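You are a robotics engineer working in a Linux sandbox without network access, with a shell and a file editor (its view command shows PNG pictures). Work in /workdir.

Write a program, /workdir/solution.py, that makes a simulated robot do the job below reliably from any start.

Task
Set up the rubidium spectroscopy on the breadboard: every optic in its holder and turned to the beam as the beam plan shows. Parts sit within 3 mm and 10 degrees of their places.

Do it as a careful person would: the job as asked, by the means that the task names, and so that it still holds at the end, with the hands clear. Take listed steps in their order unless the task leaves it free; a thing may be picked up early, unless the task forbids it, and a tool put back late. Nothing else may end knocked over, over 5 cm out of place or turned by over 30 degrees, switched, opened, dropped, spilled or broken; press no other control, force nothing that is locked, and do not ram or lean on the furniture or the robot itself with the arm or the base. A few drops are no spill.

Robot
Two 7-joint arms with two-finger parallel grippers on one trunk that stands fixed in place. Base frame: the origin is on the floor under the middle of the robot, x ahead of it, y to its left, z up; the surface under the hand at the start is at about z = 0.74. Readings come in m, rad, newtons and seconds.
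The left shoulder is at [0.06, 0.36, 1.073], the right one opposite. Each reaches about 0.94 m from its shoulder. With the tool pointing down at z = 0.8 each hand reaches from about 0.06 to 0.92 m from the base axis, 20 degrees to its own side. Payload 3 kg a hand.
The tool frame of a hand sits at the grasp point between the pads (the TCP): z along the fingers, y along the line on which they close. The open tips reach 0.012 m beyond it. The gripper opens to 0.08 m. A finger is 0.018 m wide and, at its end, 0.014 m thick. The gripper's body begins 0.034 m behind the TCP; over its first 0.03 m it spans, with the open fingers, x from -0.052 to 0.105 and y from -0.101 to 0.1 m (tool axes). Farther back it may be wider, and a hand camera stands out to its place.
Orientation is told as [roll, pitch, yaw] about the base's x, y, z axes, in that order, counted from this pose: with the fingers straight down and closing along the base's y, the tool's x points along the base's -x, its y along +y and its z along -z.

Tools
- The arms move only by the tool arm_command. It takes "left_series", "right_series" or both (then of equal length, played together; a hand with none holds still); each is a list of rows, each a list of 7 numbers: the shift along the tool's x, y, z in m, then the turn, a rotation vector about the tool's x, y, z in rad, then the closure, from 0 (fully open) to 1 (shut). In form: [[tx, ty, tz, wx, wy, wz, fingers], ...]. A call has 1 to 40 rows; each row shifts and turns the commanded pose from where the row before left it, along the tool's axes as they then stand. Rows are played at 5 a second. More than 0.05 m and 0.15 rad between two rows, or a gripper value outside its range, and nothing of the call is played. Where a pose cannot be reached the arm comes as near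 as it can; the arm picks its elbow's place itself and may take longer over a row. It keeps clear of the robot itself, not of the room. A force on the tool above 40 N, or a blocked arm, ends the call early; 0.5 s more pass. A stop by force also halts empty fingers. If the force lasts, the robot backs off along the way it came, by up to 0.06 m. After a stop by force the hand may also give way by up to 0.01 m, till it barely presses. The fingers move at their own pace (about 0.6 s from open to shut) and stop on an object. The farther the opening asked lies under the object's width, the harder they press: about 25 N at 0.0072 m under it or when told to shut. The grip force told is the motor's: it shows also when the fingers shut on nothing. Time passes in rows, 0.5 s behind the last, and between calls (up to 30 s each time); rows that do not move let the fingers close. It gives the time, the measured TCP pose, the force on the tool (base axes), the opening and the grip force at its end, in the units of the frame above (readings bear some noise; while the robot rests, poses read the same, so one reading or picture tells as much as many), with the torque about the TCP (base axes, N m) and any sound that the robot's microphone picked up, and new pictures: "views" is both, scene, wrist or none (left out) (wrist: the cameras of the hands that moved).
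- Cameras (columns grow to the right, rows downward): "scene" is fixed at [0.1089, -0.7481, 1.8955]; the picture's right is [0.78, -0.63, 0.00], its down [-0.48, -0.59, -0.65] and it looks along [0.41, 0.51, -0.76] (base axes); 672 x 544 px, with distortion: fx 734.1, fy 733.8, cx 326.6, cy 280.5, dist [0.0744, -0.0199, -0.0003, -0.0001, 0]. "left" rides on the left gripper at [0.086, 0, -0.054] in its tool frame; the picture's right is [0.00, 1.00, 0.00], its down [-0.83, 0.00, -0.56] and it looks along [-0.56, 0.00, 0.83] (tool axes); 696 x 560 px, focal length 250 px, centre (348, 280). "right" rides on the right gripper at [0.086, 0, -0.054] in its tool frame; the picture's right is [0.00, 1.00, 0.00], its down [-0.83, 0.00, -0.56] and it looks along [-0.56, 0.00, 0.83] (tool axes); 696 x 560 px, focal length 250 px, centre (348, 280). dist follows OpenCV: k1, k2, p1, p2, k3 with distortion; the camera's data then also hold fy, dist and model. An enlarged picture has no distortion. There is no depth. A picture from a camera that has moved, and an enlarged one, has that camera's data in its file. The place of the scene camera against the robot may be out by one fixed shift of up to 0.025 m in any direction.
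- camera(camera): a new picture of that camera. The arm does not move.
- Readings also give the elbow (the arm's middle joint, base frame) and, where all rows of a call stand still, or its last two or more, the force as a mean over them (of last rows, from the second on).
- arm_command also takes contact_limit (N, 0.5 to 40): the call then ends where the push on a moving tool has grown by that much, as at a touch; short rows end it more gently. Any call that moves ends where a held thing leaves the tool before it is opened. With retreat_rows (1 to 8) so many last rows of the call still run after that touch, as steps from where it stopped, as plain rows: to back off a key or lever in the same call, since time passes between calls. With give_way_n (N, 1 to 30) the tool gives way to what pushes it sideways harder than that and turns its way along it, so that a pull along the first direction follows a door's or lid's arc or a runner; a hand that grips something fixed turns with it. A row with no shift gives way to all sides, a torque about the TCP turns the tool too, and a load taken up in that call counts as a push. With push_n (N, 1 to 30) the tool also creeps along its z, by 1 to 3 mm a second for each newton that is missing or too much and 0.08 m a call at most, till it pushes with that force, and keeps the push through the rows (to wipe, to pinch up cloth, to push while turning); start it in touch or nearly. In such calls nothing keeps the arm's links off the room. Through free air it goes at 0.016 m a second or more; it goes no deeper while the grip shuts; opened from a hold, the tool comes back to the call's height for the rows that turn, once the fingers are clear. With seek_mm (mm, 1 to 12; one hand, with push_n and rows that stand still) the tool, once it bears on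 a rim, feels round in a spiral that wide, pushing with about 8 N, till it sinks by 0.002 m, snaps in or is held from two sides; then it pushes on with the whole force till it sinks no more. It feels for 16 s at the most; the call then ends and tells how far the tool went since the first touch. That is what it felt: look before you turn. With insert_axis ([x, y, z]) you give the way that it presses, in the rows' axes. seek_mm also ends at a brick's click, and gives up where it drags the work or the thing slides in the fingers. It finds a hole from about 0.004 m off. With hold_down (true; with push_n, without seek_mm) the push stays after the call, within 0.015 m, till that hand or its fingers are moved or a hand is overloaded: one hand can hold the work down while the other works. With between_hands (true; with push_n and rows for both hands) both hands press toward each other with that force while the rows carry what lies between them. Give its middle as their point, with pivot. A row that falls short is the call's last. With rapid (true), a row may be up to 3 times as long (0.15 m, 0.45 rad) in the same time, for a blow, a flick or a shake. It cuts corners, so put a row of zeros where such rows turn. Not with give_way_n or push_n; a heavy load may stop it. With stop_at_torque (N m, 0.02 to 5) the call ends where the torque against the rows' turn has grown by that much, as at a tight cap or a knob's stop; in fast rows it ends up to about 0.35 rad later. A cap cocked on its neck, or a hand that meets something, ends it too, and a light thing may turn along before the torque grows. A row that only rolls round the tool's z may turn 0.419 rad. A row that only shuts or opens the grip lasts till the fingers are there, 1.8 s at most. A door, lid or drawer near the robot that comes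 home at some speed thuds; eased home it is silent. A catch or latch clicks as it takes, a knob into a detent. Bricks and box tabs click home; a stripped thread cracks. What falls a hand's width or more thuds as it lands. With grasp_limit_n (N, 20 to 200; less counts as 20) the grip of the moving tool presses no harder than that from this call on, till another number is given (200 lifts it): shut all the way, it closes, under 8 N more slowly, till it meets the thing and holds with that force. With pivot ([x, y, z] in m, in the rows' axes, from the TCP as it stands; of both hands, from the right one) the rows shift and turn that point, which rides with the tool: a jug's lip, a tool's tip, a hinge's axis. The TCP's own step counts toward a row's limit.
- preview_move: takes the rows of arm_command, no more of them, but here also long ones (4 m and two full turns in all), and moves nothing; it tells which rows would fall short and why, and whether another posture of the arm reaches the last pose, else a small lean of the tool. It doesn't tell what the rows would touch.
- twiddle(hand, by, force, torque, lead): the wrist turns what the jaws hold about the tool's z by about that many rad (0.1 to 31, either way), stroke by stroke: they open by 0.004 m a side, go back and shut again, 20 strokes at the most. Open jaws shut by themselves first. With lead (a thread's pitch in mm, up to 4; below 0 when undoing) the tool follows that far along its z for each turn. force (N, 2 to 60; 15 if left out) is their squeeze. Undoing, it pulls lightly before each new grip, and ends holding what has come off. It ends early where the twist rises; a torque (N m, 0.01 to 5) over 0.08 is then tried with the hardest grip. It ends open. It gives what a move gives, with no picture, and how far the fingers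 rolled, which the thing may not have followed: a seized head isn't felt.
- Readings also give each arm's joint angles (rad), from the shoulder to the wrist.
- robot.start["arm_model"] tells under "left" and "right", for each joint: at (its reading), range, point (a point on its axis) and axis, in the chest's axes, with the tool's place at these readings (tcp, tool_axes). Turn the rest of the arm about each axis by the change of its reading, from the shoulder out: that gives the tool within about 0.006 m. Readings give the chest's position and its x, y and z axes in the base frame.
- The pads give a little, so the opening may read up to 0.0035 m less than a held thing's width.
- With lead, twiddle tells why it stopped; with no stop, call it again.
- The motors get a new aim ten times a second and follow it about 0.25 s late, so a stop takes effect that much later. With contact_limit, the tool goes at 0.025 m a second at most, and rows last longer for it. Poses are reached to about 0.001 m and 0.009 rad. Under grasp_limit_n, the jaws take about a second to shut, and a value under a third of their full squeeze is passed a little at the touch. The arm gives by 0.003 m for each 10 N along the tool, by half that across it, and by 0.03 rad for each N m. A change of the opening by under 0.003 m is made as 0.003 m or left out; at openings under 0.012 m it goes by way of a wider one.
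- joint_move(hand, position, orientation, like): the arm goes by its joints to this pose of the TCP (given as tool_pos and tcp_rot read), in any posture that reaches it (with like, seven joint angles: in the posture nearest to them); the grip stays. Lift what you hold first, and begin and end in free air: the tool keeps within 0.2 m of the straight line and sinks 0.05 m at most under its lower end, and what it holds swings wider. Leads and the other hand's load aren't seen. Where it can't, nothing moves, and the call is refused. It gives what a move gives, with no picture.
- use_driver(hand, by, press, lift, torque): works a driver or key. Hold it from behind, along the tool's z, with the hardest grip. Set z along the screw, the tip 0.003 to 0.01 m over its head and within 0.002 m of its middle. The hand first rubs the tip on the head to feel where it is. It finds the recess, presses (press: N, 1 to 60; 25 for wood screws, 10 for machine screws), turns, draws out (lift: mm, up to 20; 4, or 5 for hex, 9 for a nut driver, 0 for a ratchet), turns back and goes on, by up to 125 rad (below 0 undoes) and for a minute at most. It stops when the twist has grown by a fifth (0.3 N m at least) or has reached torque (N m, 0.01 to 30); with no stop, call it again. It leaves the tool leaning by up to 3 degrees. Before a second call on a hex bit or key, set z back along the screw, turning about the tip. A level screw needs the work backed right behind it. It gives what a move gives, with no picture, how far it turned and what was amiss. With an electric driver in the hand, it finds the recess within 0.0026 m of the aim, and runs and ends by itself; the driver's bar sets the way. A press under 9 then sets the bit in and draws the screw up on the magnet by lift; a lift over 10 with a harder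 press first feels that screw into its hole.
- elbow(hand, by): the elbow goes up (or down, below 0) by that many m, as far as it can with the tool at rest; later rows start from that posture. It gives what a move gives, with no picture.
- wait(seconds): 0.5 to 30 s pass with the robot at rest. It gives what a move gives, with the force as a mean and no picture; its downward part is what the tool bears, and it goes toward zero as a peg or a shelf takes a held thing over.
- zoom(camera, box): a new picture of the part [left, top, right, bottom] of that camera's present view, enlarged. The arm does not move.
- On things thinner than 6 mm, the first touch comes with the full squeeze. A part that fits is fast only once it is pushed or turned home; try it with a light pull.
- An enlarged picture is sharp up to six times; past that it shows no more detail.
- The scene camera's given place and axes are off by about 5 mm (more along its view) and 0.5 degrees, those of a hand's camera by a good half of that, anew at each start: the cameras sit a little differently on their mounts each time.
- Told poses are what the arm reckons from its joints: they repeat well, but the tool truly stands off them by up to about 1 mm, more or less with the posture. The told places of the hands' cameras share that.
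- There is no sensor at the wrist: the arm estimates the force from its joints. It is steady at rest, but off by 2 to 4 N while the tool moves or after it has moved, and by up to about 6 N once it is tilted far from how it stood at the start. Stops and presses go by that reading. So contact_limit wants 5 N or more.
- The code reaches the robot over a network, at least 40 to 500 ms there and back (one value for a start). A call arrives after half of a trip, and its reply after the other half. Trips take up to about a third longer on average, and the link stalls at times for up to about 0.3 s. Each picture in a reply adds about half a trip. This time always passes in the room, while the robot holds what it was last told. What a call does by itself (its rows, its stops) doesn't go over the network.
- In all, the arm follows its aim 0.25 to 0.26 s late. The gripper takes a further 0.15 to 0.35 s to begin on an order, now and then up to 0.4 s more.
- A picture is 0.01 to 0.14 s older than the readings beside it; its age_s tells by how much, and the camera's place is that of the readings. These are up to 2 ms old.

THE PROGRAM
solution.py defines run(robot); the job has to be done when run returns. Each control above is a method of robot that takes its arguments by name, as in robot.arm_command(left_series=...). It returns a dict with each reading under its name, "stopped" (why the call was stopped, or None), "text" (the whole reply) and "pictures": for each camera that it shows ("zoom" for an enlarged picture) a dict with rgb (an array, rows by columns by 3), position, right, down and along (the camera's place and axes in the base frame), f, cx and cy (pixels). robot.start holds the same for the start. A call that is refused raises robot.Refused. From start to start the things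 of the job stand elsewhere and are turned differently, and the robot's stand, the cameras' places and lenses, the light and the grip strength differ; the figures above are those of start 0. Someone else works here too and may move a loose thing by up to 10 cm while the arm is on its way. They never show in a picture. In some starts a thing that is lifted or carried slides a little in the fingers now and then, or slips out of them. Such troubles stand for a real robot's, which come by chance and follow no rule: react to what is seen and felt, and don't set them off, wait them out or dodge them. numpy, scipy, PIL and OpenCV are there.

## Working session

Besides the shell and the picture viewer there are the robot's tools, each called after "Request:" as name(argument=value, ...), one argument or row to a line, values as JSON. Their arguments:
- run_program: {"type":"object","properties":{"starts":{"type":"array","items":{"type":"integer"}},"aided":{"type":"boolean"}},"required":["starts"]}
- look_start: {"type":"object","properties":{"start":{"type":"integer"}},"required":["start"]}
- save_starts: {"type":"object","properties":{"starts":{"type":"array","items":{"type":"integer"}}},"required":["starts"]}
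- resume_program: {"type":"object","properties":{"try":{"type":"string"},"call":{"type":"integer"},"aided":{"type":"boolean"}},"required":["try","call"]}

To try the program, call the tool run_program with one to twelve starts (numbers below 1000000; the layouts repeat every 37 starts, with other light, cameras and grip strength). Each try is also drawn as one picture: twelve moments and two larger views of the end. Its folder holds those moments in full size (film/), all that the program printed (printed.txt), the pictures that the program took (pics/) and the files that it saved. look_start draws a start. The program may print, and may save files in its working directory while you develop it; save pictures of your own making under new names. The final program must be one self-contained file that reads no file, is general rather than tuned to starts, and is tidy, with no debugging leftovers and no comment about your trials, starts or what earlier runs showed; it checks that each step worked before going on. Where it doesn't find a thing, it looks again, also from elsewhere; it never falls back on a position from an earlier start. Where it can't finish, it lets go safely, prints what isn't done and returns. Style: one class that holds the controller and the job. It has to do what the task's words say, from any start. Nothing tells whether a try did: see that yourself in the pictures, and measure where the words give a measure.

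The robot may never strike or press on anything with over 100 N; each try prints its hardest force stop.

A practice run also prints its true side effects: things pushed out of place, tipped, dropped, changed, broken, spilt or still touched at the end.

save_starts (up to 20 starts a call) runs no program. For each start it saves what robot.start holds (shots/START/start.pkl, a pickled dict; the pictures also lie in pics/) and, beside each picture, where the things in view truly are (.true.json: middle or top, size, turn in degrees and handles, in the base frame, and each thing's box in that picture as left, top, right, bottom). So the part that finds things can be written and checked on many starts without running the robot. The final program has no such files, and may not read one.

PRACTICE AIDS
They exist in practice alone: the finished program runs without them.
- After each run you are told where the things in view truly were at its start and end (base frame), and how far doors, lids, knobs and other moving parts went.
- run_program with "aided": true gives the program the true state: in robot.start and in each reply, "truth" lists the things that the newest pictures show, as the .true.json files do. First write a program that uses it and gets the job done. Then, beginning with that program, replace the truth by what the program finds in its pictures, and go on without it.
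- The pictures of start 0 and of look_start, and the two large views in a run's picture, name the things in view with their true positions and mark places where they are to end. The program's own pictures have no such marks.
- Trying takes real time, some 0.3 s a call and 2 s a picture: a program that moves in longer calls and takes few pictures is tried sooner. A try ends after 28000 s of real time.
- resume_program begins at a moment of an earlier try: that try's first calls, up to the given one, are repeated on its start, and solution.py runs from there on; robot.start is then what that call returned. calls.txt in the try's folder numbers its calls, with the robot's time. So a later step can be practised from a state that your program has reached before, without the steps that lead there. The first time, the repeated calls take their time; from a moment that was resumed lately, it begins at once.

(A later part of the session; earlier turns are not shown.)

Request:
run_program(
  starts=[17,23,59,37,39,41,44,46],
  aided=true,
)

```text
start 17: the program ran to its end; ended at 1197 s after 556 calls; force stops 0; side effects: none; picture: runs/021_start17/film.png
truly, at the start (base frame, m): rubidium vapour cell middle [0.493, -0.205, 0.765], turned 53.0 degrees; blue waveplate middle [0.543, 0.244, 0.778], turned 140.0 degrees; mirror mount middle [0.626, 0.418, 0.778], turned -178.0 degrees; orange photodiode middle [0.705, 0.272, 0.785], turned -25.0 degrees; white iris middle [0.655, 0.014, 0.791], turned -177.0 degrees; mirror mount middle [0.467, 0.393, 0.789], turned 128.0 degrees; purple filter holder middle [0.553, 0.153, 0.79], turned 127.0 degrees; splitter cube middle [0.556, 0.088, 0.786], turned -9.0 degrees; green lens holder middle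 [0.711, -0.079, 0.747], turned 68.0 degrees; mirror mount middle [0.567, -0.057, 0.791], turned 161.0 degrees; red beam collimator middle [0.568, 0.019, 0.789], turned -72.0 degrees; yellow waveplate middle [0.502, -0.132, 0.791], turned 32.0 degrees; mirror mount middle [0.405, -0.132, 0.778], turned -145.0 degrees; beam dump middle [0.618, -0.422, 0.774], turned 39.0 degrees; post stand middle [0.515, 0.345, 0.755], turned -89.0 degrees; post stand middle [0.525, -0.312, 0.755], turned -90.0 degrees
truly, at the end (base frame, m): rubidium vapour cell middle [0.535, 0.003, 0.816], turned -90.0 degrees; blue waveplate middle [0.535, 0.135, 0.797], turned -180.0 degrees; mirror mount middle [0.635, 0.201, 0.797], turned -45.0 degrees; orange photodiode middle [0.457, -0.094, 0.804], turned 180.0 degrees; white iris middle [0.63, 0.125, 0.797], turned 179.0 degrees; mirror mount middle [0.529, 0.201, 0.797], turned 45.0 degrees; purple filter holder middle [0.535, -0.12, 0.796], turned 0.0 degrees; splitter cube middle [0.535, 0.075, 0.792], turned -90.0 degrees; green lens holder middle [0.457, -0.01, 0.797], turned 180.0 degrees; mirror mount middle [0.535, -0.183, 0.797], turned 180.0 degrees; red beam collimator middle [0.63, 0.015, 0.795], turned -180.0 degrees; yellow waveplate middle [0.535, -0.07, 0.797], turned 180.0 degrees; mirror mount middle [0.451, 0.081, 0.797], turned 45.0 degrees; beam dump middle [0.592, 0.076, 0.793], turned -90.0 degrees
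All optics are in place.
calls 556 pics 161 clock 1197.1 real 1809 MB 432

start 23: the program ran to its end; ended at 889 s after 403 calls; force stops 0; side effects: none; picture: runs/021_start23/film.png
truly, at the start (base frame, m): rubidium vapour cell middle [0.462, -0.326, 0.752], turned -122.0 degrees; blue waveplate middle [0.795, 0.196, 0.778], turned -58.0 degrees; mirror mount middle [0.505, 0.144, 0.778], turned 139.0 degrees; orange photodiode middle [0.553, 0.33, 0.785], turned 164.0 degrees; white iris middle [0.64, 0.068, 0.791], turned 132.0 degrees; mirror mount middle [0.483, 0.043, 0.778], turned 25.0 degrees; purple filter holder middle [0.718, 0.143, 0.777], turned -13.0 degrees; splitter cube middle [0.748, 0.046, 0.786], turned -20.0 degrees; green lens holder middle [0.81, -0.386, 0.778], turned -42.0 degrees; mirror mount middle [0.571, -0.503, 0.778], turned -169.0 degrees; red beam collimator middle [0.814, -0.285, 0.776], turned 84.0 degrees; yellow waveplate middle [0.701, -0.492, 0.778], turned 52.0 degrees; mirror mount middle [0.723, -0.173, 0.791], turned 11.0 degrees; beam dump middle [0.458, -0.414, 0.774], turned -93.0 degrees; post stand middle [0.625, -0.412, 0.755], turned -90.0 degrees; post stand middle [0.625, 0.232, 0.755], turned -90.0 degrees
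truly, at the end (base frame, m): rubidium vapour cell middle [0.634, -0.098, 0.816], turned -90.0 degrees; blue waveplate middle [0.635, 0.035, 0.797], turned 0.0 degrees; mirror mount middle [0.629, 0.1, 0.797], turned 44.0 degrees; orange photodiode middle [0.557, -0.195, 0.804], turned -180.0 degrees; white iris middle [0.73, 0.025, 0.797], turned 179.0 degrees; mirror mount middle [0.551, -0.02, 0.797], turned 45.0 degrees; purple filter holder middle [0.635, -0.22, 0.796], turned 0.0 degrees; splitter cube middle [0.635, -0.025, 0.792], turned -90.0 degrees; green lens holder middle [0.557, -0.11, 0.797], turned 0.0 degrees; mirror mount middle [0.635, -0.283, 0.797], turned 179.0 degrees; red beam collimator middle [0.73, -0.085, 0.795], turned 180.0 degrees; yellow waveplate middle [0.635, -0.17, 0.797], turned 0.0 degrees; mirror mount middle [0.736, 0.101, 0.797], turned -45.0 degrees; beam dump middle [0.692, -0.025, 0.793], turned -90.0 degrees
All optics are in place.
calls 403 pics 117 clock 888.4 real 1350 MB 432

start 59: the program ran to its end; ended at 880 s after 442 calls; force stops 0; side effects: none; picture: runs/021_start59/film.png
truly, at the start (base frame, m): rubidium vapour cell middle [0.734, -0.103, 0.765], turned -5.0 degrees; blue waveplate middle [0.551, 0.086, 0.778], turned 55.0 degrees; mirror mount middle [0.763, 0.033, 0.791], turned 154.0 degrees; orange photodiode middle [0.845, 0.226, 0.785], turned -45.0 degrees; white iris middle [0.632, 0.445, 0.778], turned -174.0 degrees; mirror mount middle [0.523, 0.233, 0.778], turned -110.0 degrees; purple filter holder middle [0.856, 0.087, 0.777], turned 129.0 degrees; splitter cube middle [0.72, 0.324, 0.784], turned -14.0 degrees; green lens holder middle [0.652, -0.079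, 0.791], turned 39.0 degrees; mirror mount middle [0.751, -0.397, 0.778], turned -99.0 degrees; red beam collimator middle [0.819, -0.407, 0.776], turned 118.0 degrees; yellow waveplate middle [0.648, -0.418, 0.778], turned 46.0 degrees; mirror mount middle [0.808, -0.309, 0.789], turned 77.0 degrees; beam dump middle [0.698, -0.003, 0.787], turned -136.0 degrees; post stand middle [0.706, -0.312, 0.755], turned -91.0 degrees; post stand middle [0.724, 0.344, 0.755], turned -103.0 degrees
truly, at the end (base frame, m): rubidium vapour cell middle [0.686, 0.003, 0.816], turned -90.0 degrees; blue waveplate middle [0.685, 0.135, 0.797], turned 0.0 degrees; mirror mount middle [0.786, 0.201, 0.797], turned -45.0 degrees; orange photodiode middle [0.607, -0.094, 0.804], turned -180.0 degrees; white iris middle [0.78, 0.125, 0.797], turned 1.0 degrees; mirror mount middle [0.679, 0.201, 0.797], turned 45.0 degrees; purple filter holder middle [0.685, -0.12, 0.796], turned 0.0 degrees; splitter cube middle [0.685, 0.075, 0.792], turned -90.0 degrees; green lens holder middle [0.607, -0.01, 0.797], turned 180.0 degrees; mirror mount middle [0.685, -0.183, 0.797], turned -180.0 degrees; red beam collimator middle [0.78, 0.015, 0.795], turned -180.0 degrees; yellow waveplate middle [0.685, -0.07, 0.797], turned 1.0 degrees; mirror mount middle [0.602, 0.081, 0.797], turned 44.0 degrees; beam dump middle [0.742, 0.075, 0.793], turned -91.0 degrees
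All optics are in place.
calls 442 pics 127 clock 880.0 real 1382 MB 432

start 37: the program ran to its end; ended at 1639 s after 782 calls; force stops 0; side effects: none; picture: runs/021_start37/film.png
truly, at the start (base frame, m): rubidium vapour cell middle [0.618, -0.202, 0.765], turned -168.0 degrees; blue waveplate middle [0.727, 0.219, 0.789], turned -108.0 degrees; mirror mount middle [0.592, -0.071, 0.791], turned 155.0 degrees; orange photodiode middle [0.577, 0.192, 0.785], turned 51.0 degrees; white iris middle [0.653, 0.404, 0.778], turned -11.0 degrees; mirror mount middle [0.546, 0.39, 0.778], turned 7.0 degrees; purple filter holder middle [0.576, 0.062, 0.79], turned -21.0 degrees; splitter cube middle [0.517, 0.195, 0.773], turned 30.0 degrees; green lens holder middle [0.646, -0.292, 0.778], turned -101.0 degrees; mirror mount middle [0.498, -0.033, 0.778], turned 33.0 degrees; red beam collimator middle [0.696, -0.479, 0.776], turned 78.0 degrees; yellow waveplate middle [0.701, -0.133, 0.791], turned -111.0 degrees; mirror mount middle [0.82, -0.349, 0.757], turned -2.0 degrees; beam dump middle [0.503, -0.174, 0.774], turned 97.0 degrees; post stand middle [0.628, -0.372, 0.755], turned -92.0 degrees; post stand middle [0.599, 0.276, 0.755], turned -95.0 degrees
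truly, at the end (base frame, m): rubidium vapour cell middle [0.634, -0.049, 0.816], turned -90.0 degrees; blue waveplate middle [0.635, 0.085, 0.797], turned -1.0 degrees; mirror mount middle [0.629, 0.15, 0.797], turned 45.0 degrees; orange photodiode middle [0.557, -0.144, 0.804], turned -180.0 degrees; white iris middle [0.73, 0.075, 0.797], turned -178.0 degrees; mirror mount middle [0.736, 0.151, 0.797], turned -45.0 degrees; purple filter holder middle [0.635, -0.17, 0.796], turned -1.0 degrees; splitter cube middle [0.635, 0.025, 0.792], turned -90.0 degrees; green lens holder middle [0.557, -0.06, 0.797], turned -180.0 degrees; mirror mount middle [0.552, 0.031, 0.797], turned 44.0 degrees; red beam collimator middle [0.73, -0.035, 0.795], turned 180.0 degrees; yellow waveplate middle [0.635, -0.12, 0.797], turned -180.0 degrees; mirror mount middle [0.635, -0.233, 0.797], turned 180.0 degrees; beam dump middle [0.692, 0.025, 0.793], turned -90.0 degrees
All optics are in place.
calls 782 pics 230 clock 1639.0 real 2557 MB 432

start 39: the program ran to its end; ended at 832 s after 470 calls; force stops 0; side effects: none; picture: runs/021_start39/film.png
truly, at the start (base frame, m): rubidium vapour cell middle [0.412, -0.481, 0.752], turned 122.0 degrees; blue waveplate middle [0.519, 0.415, 0.778], turned -179.0 degrees; mirror mount middle [0.653, 0.121, 0.791], turned -39.0 degrees; orange photodiode middle [0.412, 0.155, 0.785], turned -39.0 degrees; white iris middle [0.616, 0.041, 0.791], turned -173.0 degrees; mirror mount middle [0.56, 0.115, 0.791], turned 75.0 degrees; purple filter holder middle [0.619, -0.091, 0.79], turned 83.0 degrees; splitter cube middle [0.727, 0.186, 0.773], turned 171.0 degrees; green lens holder middle [0.649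, -0.245, 0.791], turned 34.0 degrees; mirror mount middle [0.577, -0.201, 0.791], turned -114.0 degrees; red beam collimator middle [0.59, -0.497, 0.776], turned 63.0 degrees; yellow waveplate middle [0.625, -0.005, 0.791], turned -176.0 degrees; mirror mount middle [0.748, -0.258, 0.778], turned -138.0 degrees; beam dump middle [0.42, -0.391, 0.785], turned 22.0 degrees; post stand middle [0.557, -0.363, 0.755], turned -90.0 degrees; post stand middle [0.575, 0.282, 0.755], turned -90.0 degrees
truly, at the end (base frame, m): rubidium vapour cell middle [0.585, -0.047, 0.816], turned -90.0 degrees; blue waveplate middle [0.585, 0.085, 0.797], turned -180.0 degrees; mirror mount middle [0.685, 0.151, 0.797], turned -45.0 degrees; orange photodiode middle [0.507, -0.144, 0.804], turned -180.0 degrees; white iris middle [0.68, 0.075, 0.797], turned 180.0 degrees; mirror mount middle [0.579, 0.151, 0.797], turned 45.0 degrees; purple filter holder middle [0.585, -0.17, 0.796], turned 179.0 degrees; splitter cube middle [0.585, 0.025, 0.792], turned -90.0 degrees; green lens holder middle [0.507, -0.06, 0.797], turned 0.0 degrees; mirror mount middle [0.501, 0.031, 0.797], turned 45.0 degrees; red beam collimator middle [0.68, -0.035, 0.795], turned 180.0 degrees; yellow waveplate middle [0.585, -0.12, 0.797], turned -180.0 degrees; mirror mount middle [0.585, -0.233, 0.797], turned 179.0 degrees; beam dump middle [0.642, 0.025, 0.793], turned -90.0 degrees
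All optics are in place.
calls 470 pics 136 clock 832.1 real 1396 MB 432

start 41: the program ran to its end; ended at 2543 s after 1106 calls; force stops 0; side effects: sp mirror3 is still touched; picture: runs/021_start41/film.png
truly, at the start (base frame, m): rubidium vapour cell middle [0.522, -0.099, 0.752], turned -48.0 degrees; blue waveplate middle [0.771, 0.415, 0.789], turned 162.0 degrees; mirror mount middle [0.658, 0.293, 0.791], turned 14.0 degrees; orange photodiode middle [0.787, 0.564, 0.785], turned -16.0 degrees; white iris middle [0.611, 0.55, 0.778], turned 68.0 degrees; mirror mount middle [0.635, 0.224, 0.791], turned -168.0 degrees; purple filter holder middle [0.858, 0.532, 0.777], turned 25.0 degrees; splitter cube middle [0.783, 0.318, 0.786], turned 147.0 degrees; green lens holder middle [0.61, 0.151, 0.791], turned 65.0 degrees; mirror mount middle [0.805, -0.31, 0.789], turned 105.0 degrees; red beam collimator middle [0.642, 0.039, 0.789], turned -149.0 degrees; yellow waveplate middle [0.505, -0.324, 0.778], turned -136.0 degrees; mirror mount middle [0.698, -0.107, 0.791], turned -126.0 degrees; beam dump middle [0.835, 0.07, 0.774], turned 168.0 degrees; post stand middle [0.688, 0.432, 0.755], turned -91.0 degrees; post stand middle [0.722, -0.24, 0.755], turned -100.0 degrees
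truly, at the end (base frame, m): rubidium vapour cell middle [0.685, 0.102, 0.816], turned -90.0 degrees; blue waveplate middle [0.685, 0.235, 0.797], turned 0.0 degrees; mirror mount middle [0.785, 0.301, 0.797], turned -45.0 degrees; orange photodiode middle [0.57, 0.394, 0.796], turned -150.0 degrees; white iris middle [0.78, 0.225, 0.797], turned 0.0 degrees; mirror mount middle [0.679, 0.301, 0.797], turned 45.0 degrees; purple filter holder middle [0.685, -0.02, 0.796], turned 0.0 degrees; splitter cube middle [0.685, 0.175, 0.792], turned -89.0 degrees; green lens holder middle [0.646, 0.394, 0.789], turned -172.0 degrees; mirror mount middle [0.685, -0.083, 0.797], turned -180.0 degrees; red beam collimator middle [0.78, 0.115, 0.795], turned -179.0 degrees; yellow waveplate middle [0.685, 0.03, 0.797], turned -179.0 degrees; mirror mount middle [0.786, 0.367, 0.874], turned 90.0 degrees; beam dump middle [0.742, 0.175, 0.793], turned -91.0 degrees; post stand middle [0.684, 0.43, 0.755], turned -90.0 degrees; beam plan middle [1.038, 0.34, 0.873], turned -98.0 degrees
lf.follow(arm, poses)
                                   ~~~~~~~~~~~^^^^^^^^^^^^
  File "solution.py", line 2108, in follow
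    r=super().follow(arm,poses,stride,**kw)
  File "solution.py", line 1086, in follow
    self.readings = self.robot.arm_command(**{arm.name + '_series': rows[first:first + 40]}, views='none',
                    ~~~~~~~~~~~~~~~~~~~~~~^^^^^^^^^^^^^^^^^^^^^^^^^^^^^^^^^^^^^^^^^^^^^^^^^^^^^^^^^^^^^^^^
                                           **options)
                                           ^^^^^^^^^^
  File "solution.py", line 2045, in call
    if s.f and _tm.time()-s.t0>_LIMIT: raise _Watch()
                                       ^^^^^^^^^^^^^^
<run_path>._Watch

calls 1107 pics 343 clock 2543.1 real 3601 MB 515

start 44: the program ran to its end; ended at 1387 s after 760 calls; force stops 0; side effects: none; picture: runs/021_start44/film.png
truly, at the start (base frame, m): rubidium vapour cell middle [0.681, -0.102, 0.765], turned 176.0 degrees; blue waveplate middle [0.726, 0.471, 0.778], turned 48.0 degrees; mirror mount middle [0.707, 0.165, 0.791], turned 6.0 degrees; orange photodiode middle [0.505, 0.258, 0.785], turned -7.0 degrees; white iris middle [0.603, 0.187, 0.791], turned 137.0 degrees; mirror mount middle [0.772, 0.386, 0.778], turned 8.0 degrees; purple filter holder middle [0.626, 0.578, 0.746], turned 38.0 degrees; splitter cube middle [0.604, 0.352, 0.784], turned 13.0 degrees; green lens holder middle [0.6, -0.129, 0.791], turned -86.0 degrees; mirror mount middle [0.587, 0.078, 0.791], turned 157.0 degrees; red beam collimator middle [0.766, -0.305, 0.787], turned -94.0 degrees; yellow waveplate middle [0.449, -0.191, 0.778], turned -80.0 degrees; mirror mount middle [0.53, -0.055, 0.791], turned -129.0 degrees; beam dump middle [0.657, -0.055, 0.787], turned 114.0 degrees; post stand middle [0.606, 0.367, 0.755], turned -92.0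 degrees; post stand middle [0.655, -0.305, 0.755], turned -98.0 degrees
truly, at the end (base frame, m): rubidium vapour cell middle [0.635, 0.052, 0.816], turned -90.0 degrees; blue waveplate middle [0.635, 0.185, 0.797], turned 0.0 degrees; mirror mount middle [0.629, 0.251, 0.797], turned 45.0 degrees; orange photodiode middle [0.557, -0.045, 0.804], turned 180.0 degrees; white iris middle [0.73, 0.175, 0.797], turned 0.0 degrees; mirror mount middle [0.736, 0.251, 0.797], turned -45.0 degrees; purple filter holder middle [0.635, -0.07, 0.796], turned 1.0 degrees; splitter cube middle [0.635, 0.125, 0.792], turned -90.0 degrees; green lens holder middle [0.557, 0.04, 0.797], turned 180.0 degrees; mirror mount middle [0.635, -0.133, 0.797], turned 179.0 degrees; red beam collimator middle [0.73, 0.065, 0.795], turned 180.0 degrees; yellow waveplate middle [0.635, -0.02, 0.797], turned 0.0 degrees; mirror mount middle [0.551, 0.13, 0.797], turned 45.0 degrees; beam dump middle [0.692, 0.125, 0.793], turned -89.0 degrees
All optics are in place.
calls 760 pics 218 clock 1386.6 real 2290 MB 433

start 46: the program ran to its end; ended at 2409 s after 1092 calls; force stops 0; side effects: none; picture: runs/021_start46/film.png
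truly, at the start (base frame, m): rubidium vapour cell middle [0.757, -0.239, 0.753], turned 54.0 degrees; blue waveplate middle [0.74, 0.35, 0.778], turned -89.0 degrees; mirror mount middle [0.659, 0.38, 0.778], turned 121.0 degrees; orange photodiode middle [0.442, 0.39, 0.785], turned -28.0 degrees; white iris middle [0.512, 0.408, 0.778], turned 41.0 degrees; mirror mount middle [0.555, 0.09, 0.791], turned -77.0 degrees; purple filter holder middle [0.401, 0.321, 0.777], turned -76.0 degrees; splitter cube middle [0.747, -0.004, 0.773], turned 62.0 degrees; green lens holder middle [0.457, -0.338, 0.778], turned -108.0 degrees; mirror mount middle [0.427, -0.252, 0.778], turned 27.0 degrees; red beam collimator middle [0.562, -0.151, 0.789], turned -139.0 degrees; yellow waveplate middle [0.69, -0.371, 0.789], turned 106.0 degrees; mirror mount middle [0.565, -0.356, 0.789], turned -67.0 degrees; beam dump middle [0.698, -0.073, 0.787], turned 89.0 degrees; post stand middle [0.575, 0.282, 0.755], turned -90.0 degrees; post stand middle [0.622, -0.367, 0.755], turned -81.0 degrees
truly, at the end (base frame, m): rubidium vapour cell middle [0.585, -0.047, 0.816], turned 90.0 degrees; blue waveplate middle [0.585, 0.085, 0.797], turned -179.0 degrees; mirror mount middle [0.685, 0.151, 0.797], turned -45.0 degrees; orange photodiode middle [0.507, -0.144, 0.804], turned -179.0 degrees; white iris middle [0.68, 0.075, 0.797], turned 0.0 degrees; mirror mount middle [0.579, 0.151, 0.797], turned 45.0 degrees; purple filter holder middle [0.585, -0.17, 0.796], turned -1.0 degrees; splitter cube middle [0.585, 0.025, 0.792], turned 87.0 degrees; green lens holder middle [0.507, -0.06, 0.797], turned 0.0 degrees; mirror mount middle [0.501, 0.031, 0.797], turned 45.0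 degrees; red beam collimator middle [0.68, -0.034, 0.795], turned 180.0 degrees; yellow waveplate middle [0.585, -0.12, 0.797], turned 180.0 degrees; mirror mount middle [0.585, -0.233, 0.797], turned 179.0 degrees; beam dump middle [0.642, 0.025, 0.793], turned -91.0 degrees
              ~~~~~~~~~~~^^^^^^^^^^^^^^^^^^^^^^^^^^^^^^^^^^^^^^^^^^^^^^^^^^^^^^^
  File "solution.py", line 2108, in follow
    r=super().follow(arm,poses,stride,**kw)
  File "solution.py", line 1086, in follow
    self.readings = self.robot.arm_command(**{arm.name + '_series': rows[first:first + 40]}, views='none',
                    ~~~~~~~~~~~~~~~~~~~~~~^^^^^^^^^^^^^^^^^^^^^^^^^^^^^^^^^^^^^^^^^^^^^^^^^^^^^^^^^^^^^^^^
                                           **options)
                                           ^^^^^^^^^^
  File "solution.py", line 2045, in call
    if s.f and _tm.time()-s.t0>_LIMIT: raise _Watch()
                                       ^^^^^^^^^^^^^^
<run_path>._Watch

calls 1093 pics 310 clock 2409.1 real 3601 MB 432
```

```bash
cd /workdir && ls && ls runs | tail -20 && wc -l src/*.py && cat dev/hook.py
```

```text
__pycache__
dev
out
pics
runs
shots
solution.py
src
start0
019_start12
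019_start13
019_start6
019_start8
020_start16
020_start17
020_start18
020_start19
020_start20
020_start21
020_start22
020_start23
021_start17
021_start23
021_start37
021_start39
021_start41
021_start44
021_start46
021_start59
   169 src/a_geometry.py
    81 src/b_models.py
   511 src/c_vision.py
   259 src/d_grasp.py
   428 src/e_job.py
   245 src/f_steps.py
   327 src/g_steps.py
  2020 total


# ======== DEV HOOK (not part of the final file)
import pickle as _pk, time as _tm, traceback as _tb, os as _os
_NAMES={'rubidium vapour cell':'cell','mirror mount':'mirror','green lens holder':'lens','red beam collimator':'collimator','beam dump':'dump','orange photodiode':'photodiode','white iris':'iris','purple filter holder':'filter','splitter cube':'cube','blue waveplate':'blue waveplate','yellow waveplate':'yellow waveplate'}
_LIMIT=3600
class _Watch(Exception): pass
class _Rec:
    def __init__(s,robot,keep=True):
        s.r=robot; s.start=robot.start; s.Refused=robot.Refused; s.n=0; s.truth=[]; s.clock=0; s.pics=0
        s.f=open('calls.pkl','wb') if keep else None; s.dump('start',{},robot.start); s.out=open('log.txt','w') if keep else None; s.t0=_tm.time()
    def dump(s,name,kw,r):
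        if isinstance(r,dict):
            if r.get('truth'): s.truth=r['truth']
            s.clock=r.get('clock',s.clock); s.pics+=len(r.get('pictures') or {})
            if s.f: r={**r,'pictures':{k:{**p,'rgb':cv2.imencode('.png',p['rgb'],[cv2.IMWRITE_PNG_COMPRESSION,1])[1]} for k,p in (r.get('pictures') or {}).items()}}
        if s.f: _pk.dump((name,kw,r),s.f); s.f.flush()
    def say(s,*a):
        line=f'[{s.n} {s.clock:.0f}s {_tm.time()-s.t0:.0f}r] '+' '.join(map(str,a))
        if s.out: s.out.write(line+'\n'); s.out.flush()
        else: print(line,flush=True)
    def __getattr__(s,name):
        def call(**kw):
            s.n+=1
            if s.f and _tm.time()-s.t0>_LIMIT: raise _Watch()
            try: r=getattr(s.r,name)(**kw)
            except s.Refused as e: s.dump(name,kw,str(e)); s.say('REFUSED',name,e); raise
            s.dump(name,kw,r)
            if r.get('stopped') and 'contact_limit' not in kw: s.say('STOPPED',name,r['stopped'])
            if name=='preview_move' and 'every row is in reach' not in r['text']: s.say('PREVIEW',r['text'][:300].replace('\n',' '))
            for l in r.get('text','').split('\n'):
                if 'heard' in l or 'sound' in l: s.say('TEXT',l[:300])
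            return r
        return call
def _v(v,k=1e3): return '('+' '.join(f'{x*k:.1f}' for x in v)+')'
class _Dev(SpectroscopyBuilder):
    def say(s,*a): s.robot.say(*a)
    def err(s,kind,pose):
        T=[t for t in s.robot.truth if _NAMES.get(t['name'])==kind]
        if not T: return ''
        cs=SHAPES[kind].corners; cs=cs[cs[:,2]<{'iris':.077,'dump':.069}.get(kind,1)]; c=carry(pose,(cs.min(0)+cs.max(0))/2)
        t=min(T,key=lambda t:length(c-t['centre'])); m=180 if kind in TWO_WAYS else 360
        yaw=(np.degrees(np.arctan2(pose[1,0],pose[0,0]))-t['yaw']+m/2)%m-m/2
        return f"ERR{_v(c-t['centre'])} y{yaw:.0f} t{np.degrees(np.arccos(np.clip(pose[2,2],-1,1))):.0f}/{t['tilt']}"
    def next_move(s):
        if s.robot.f: _pk.dump((s.robot.n,dict(mounts=[a.mount for a in s.arms],board=s.board.pose,furn=[(f.side,len(f.body.solids)==1,f.pose) for f in s.furniture],parts=[(p.kind,p.pose) for p in s.parts])),open('states.pkl','ab'))
        t=_tm.time(); m=super().next_move()
        if m:
            s.count=getattr(s,'count',0)+1
            if s.count>45: raise _Watch()
            if m.way is None: s.say(f"DRAG {m.part.kind} {m.arm.name} lean{np.degrees(lean_of(axes_of(m.tool))):.0f} at{_v(place(m.tool))} by{_v(m.shift)} t{_tm.time()-t:.0f}"); return m
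            seat=m.target.seat; to='floor' if seat is None else 'HOME' if seat.kind==m.part.kind else 'holder' if seat.kind else 'socket'
            s.say(f"MOVE {m.part.kind}>{to} {m.arm.name} c{m.cost:.1f} w{m.way.width*1e3:.0f} g{m.gap*1e3:.0f} lean{np.degrees(lean_of(axes_of(m.part.pose@m.hold))):.0f}/{np.degrees(lean_of(axes_of(m.target.pose@m.hold))):.0f} from{_v(place(m.part.pose))} t{_tm.time()-t:.0f}")
        return m
    def take_stock(s,views):
        super().take_stock(views); s.say('STOCK board',_v(place(s.board.pose)),'missing',s.missing(),[f'{p.kind[:4]}{p.score*100:.0f}' for p in s.parts],[f'{f.score:.2f}' for f in s.furniture])
    def remeasure(s,move,views):
        old=move.part.pose; r=super().remeasure(move,views); p=move.part
        s.say('  meas',len(views),'shift',_v(place(p.pose)-place(old)),s.err(p.kind,p.pose),f'c{r.cost:.1f}' if r else 'NONE'); return r
    def doubted(s,part,clues):
        r=super().doubted(part,clues)
        if r: s.say('  DOUBT',part.kind,len(clues),f'{rate(part.kind,part.pose[None],clues,0.002)[0]:.2f}',s.err(part.kind,part.pose))
        return r
    def refit(s,part,views):
        g=settle(part.kind,part.pose,s.clues(part,views)); r=super().refit(part,views)
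        if not r or g.score+g.support<0.45: s.say('  WEAK' if r else '  GONE',part.kind,len(views),f'sc{g.score:.2f} sup{g.support:.2f}',s.err(part.kind,part.pose))
        return r
    def look_again(s,points,everywhere=False):
        if points: s.say('  LOOK AGAIN',[_v(p) for p in points],everywhere)
        old={id(p):p.pose for p in s.parts}; keep=list(s.parts); super().look_again(points,everywhere)
        for p in s.resting():
            if id(p) not in old or length(place(p.pose)-place(old[id(p)]))>0.002: s.say('   now',p.kind,_v(place(p.pose)),f'up{p.pose[2,2]:.2f} s{p.score:.2f}','new' if id(p) not in old else 'shifted',s.err(p.kind,p.pose))
        if s.missing(): s.say('   MISSING',s.missing())
    def grip(s,move):
        r=super().grip(move); s.say('  grip',r,f'gap{s.gap(move.arm)*1e3:.1f} F{s.readings[move.arm.name+"_grip_force"]}'); return r
    def mishap(s,move):
        s.say('  MISHAP',_v(place(s.tool(move.arm))-place(move.part.pose@move.hold)),f'gap{s.gap(move.arm)*1e3:.1f}',s.readings['stopped']); super().mishap(move)
    def measure_load(s,arm,view,seat=None):
        old=arm.hold; r=super().measure_load(arm,view,seat); c=arm.load.body.head
        s.say('  load',f's{r:.2f} d',_v(carry(arm.hold,c)-carry(old,c)),_v(turn_of(axes_of(arm.hold)@axes_of(old).T),57.3),f'gap{s.gap(arm)*1e3:.1f}',s.err(arm.load.kind,view.tool@arm.hold)); return r
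    def sight_seat(s,arm,target):
        r=super().sight_seat(arm,target); s.say('  seat',_v(place(r)-place(target.pose))); s.goal=r@inverse(arm.hold); return r
    def creep(s,arm,*poses):
        r=super().creep(arm,*poses)
        if not r: s.say('  touch',_v(place(s.tool(arm))-place(poses[-1])),'F',s.readings[arm.name+'_contact_force'],str(s.readings['stopped'])[:40])
        return r
    def follow(s,arm,poses,stride=0.048,**kw):
        r=super().follow(arm,poses,stride,**kw)
        if 'seek_mm' in kw: s.say('  SEEK',_v(place(s.tool(arm))-place(poses[-1])),str(s.readings['stopped'])[28:70])
        return r
    def push_home(s,arm,goal,rim):
        r=super().push_home(arm,goal,rim); s.say('  home' if r else '  NOT HOME',_v(place(s.tool(arm))-place(goal)),'F',s.readings[arm.name+'_contact_force']); return r
    def low_route(s,arm,goal):
        W=super().low_route(arm,goal); A=np.array(W); fall=(carry(A@arm.hold,arm.load.body.corners)[...,2].min(-1)-0.74)*1e3
        s.say(f'  route rows{len(W)} fall {fall[0]:.0f} {fall.max():.0f} {fall[-1]:.0f} haz{s.hazard(arm,A).max()*1e3:.0f}'); return W
    def come_over(s,arm,tool,low=False):
        r=super().come_over(arm,tool,low)
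        if not r: s.say('  NO ROOM',arm.name,_v(place(s.tool(arm))-place(s.lifted(arm,tool))),s.readings[arm.name+'_joint angles'])
        return r
    def lower(s,arm,target):
        r=super().lower(arm,target)
        if not r: s.say('  LOWER FAILED')
        return r
    def release(s,move):
        super().release(move); s.say('  put',s.err(move.part.kind,move.part.pose))
    def untangle(s,arm): s.say('  UNTANGLE',arm.name,_v(place(s.tool(arm)))); super().untangle(arm)
    def let_go(s,arm):
        if arm.load: s.say('  LET GO',arm.load.kind,f'gap{s.gap(arm)*1e3:.1f}',_v(place(s.tool(arm))))
        super().let_go(arm)
    def check_board(s):
        super().check_board()
        for seat in s.holders:
            ps=[p for p in s.parts if p.kind==seat.kind]
            if ps:
                p=min(ps,key=lambda p:length(place(p.pose)-place(seat.pose))); o=inverse(seat.pose)@p.pose; m=180 if p.kind in TWO_WAYS else 360
                s.say('  check',p.kind,_v(place(p.pose)-place(seat.pose)),f'y{(np.degrees(np.arctan2(o[1,0],o[0,0]))+m/2)%m-m/2:.1f}',s.is_placed(p,seat),s.err(p.kind,p.pose))
def run(robot,keep=True):
    r=_Rec(robot,keep)
    try: _Dev(r).run()
    except Exception: r.say(_tb.format_exc()); print(_tb.format_exc()[-700:])
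    print('calls',r.n,'pics',r.pics,'clock',r.clock,'real',round(_tm.time()-r.t0),'MB',__import__('resource').getrusage(0).ru_maxrss//1024)
```

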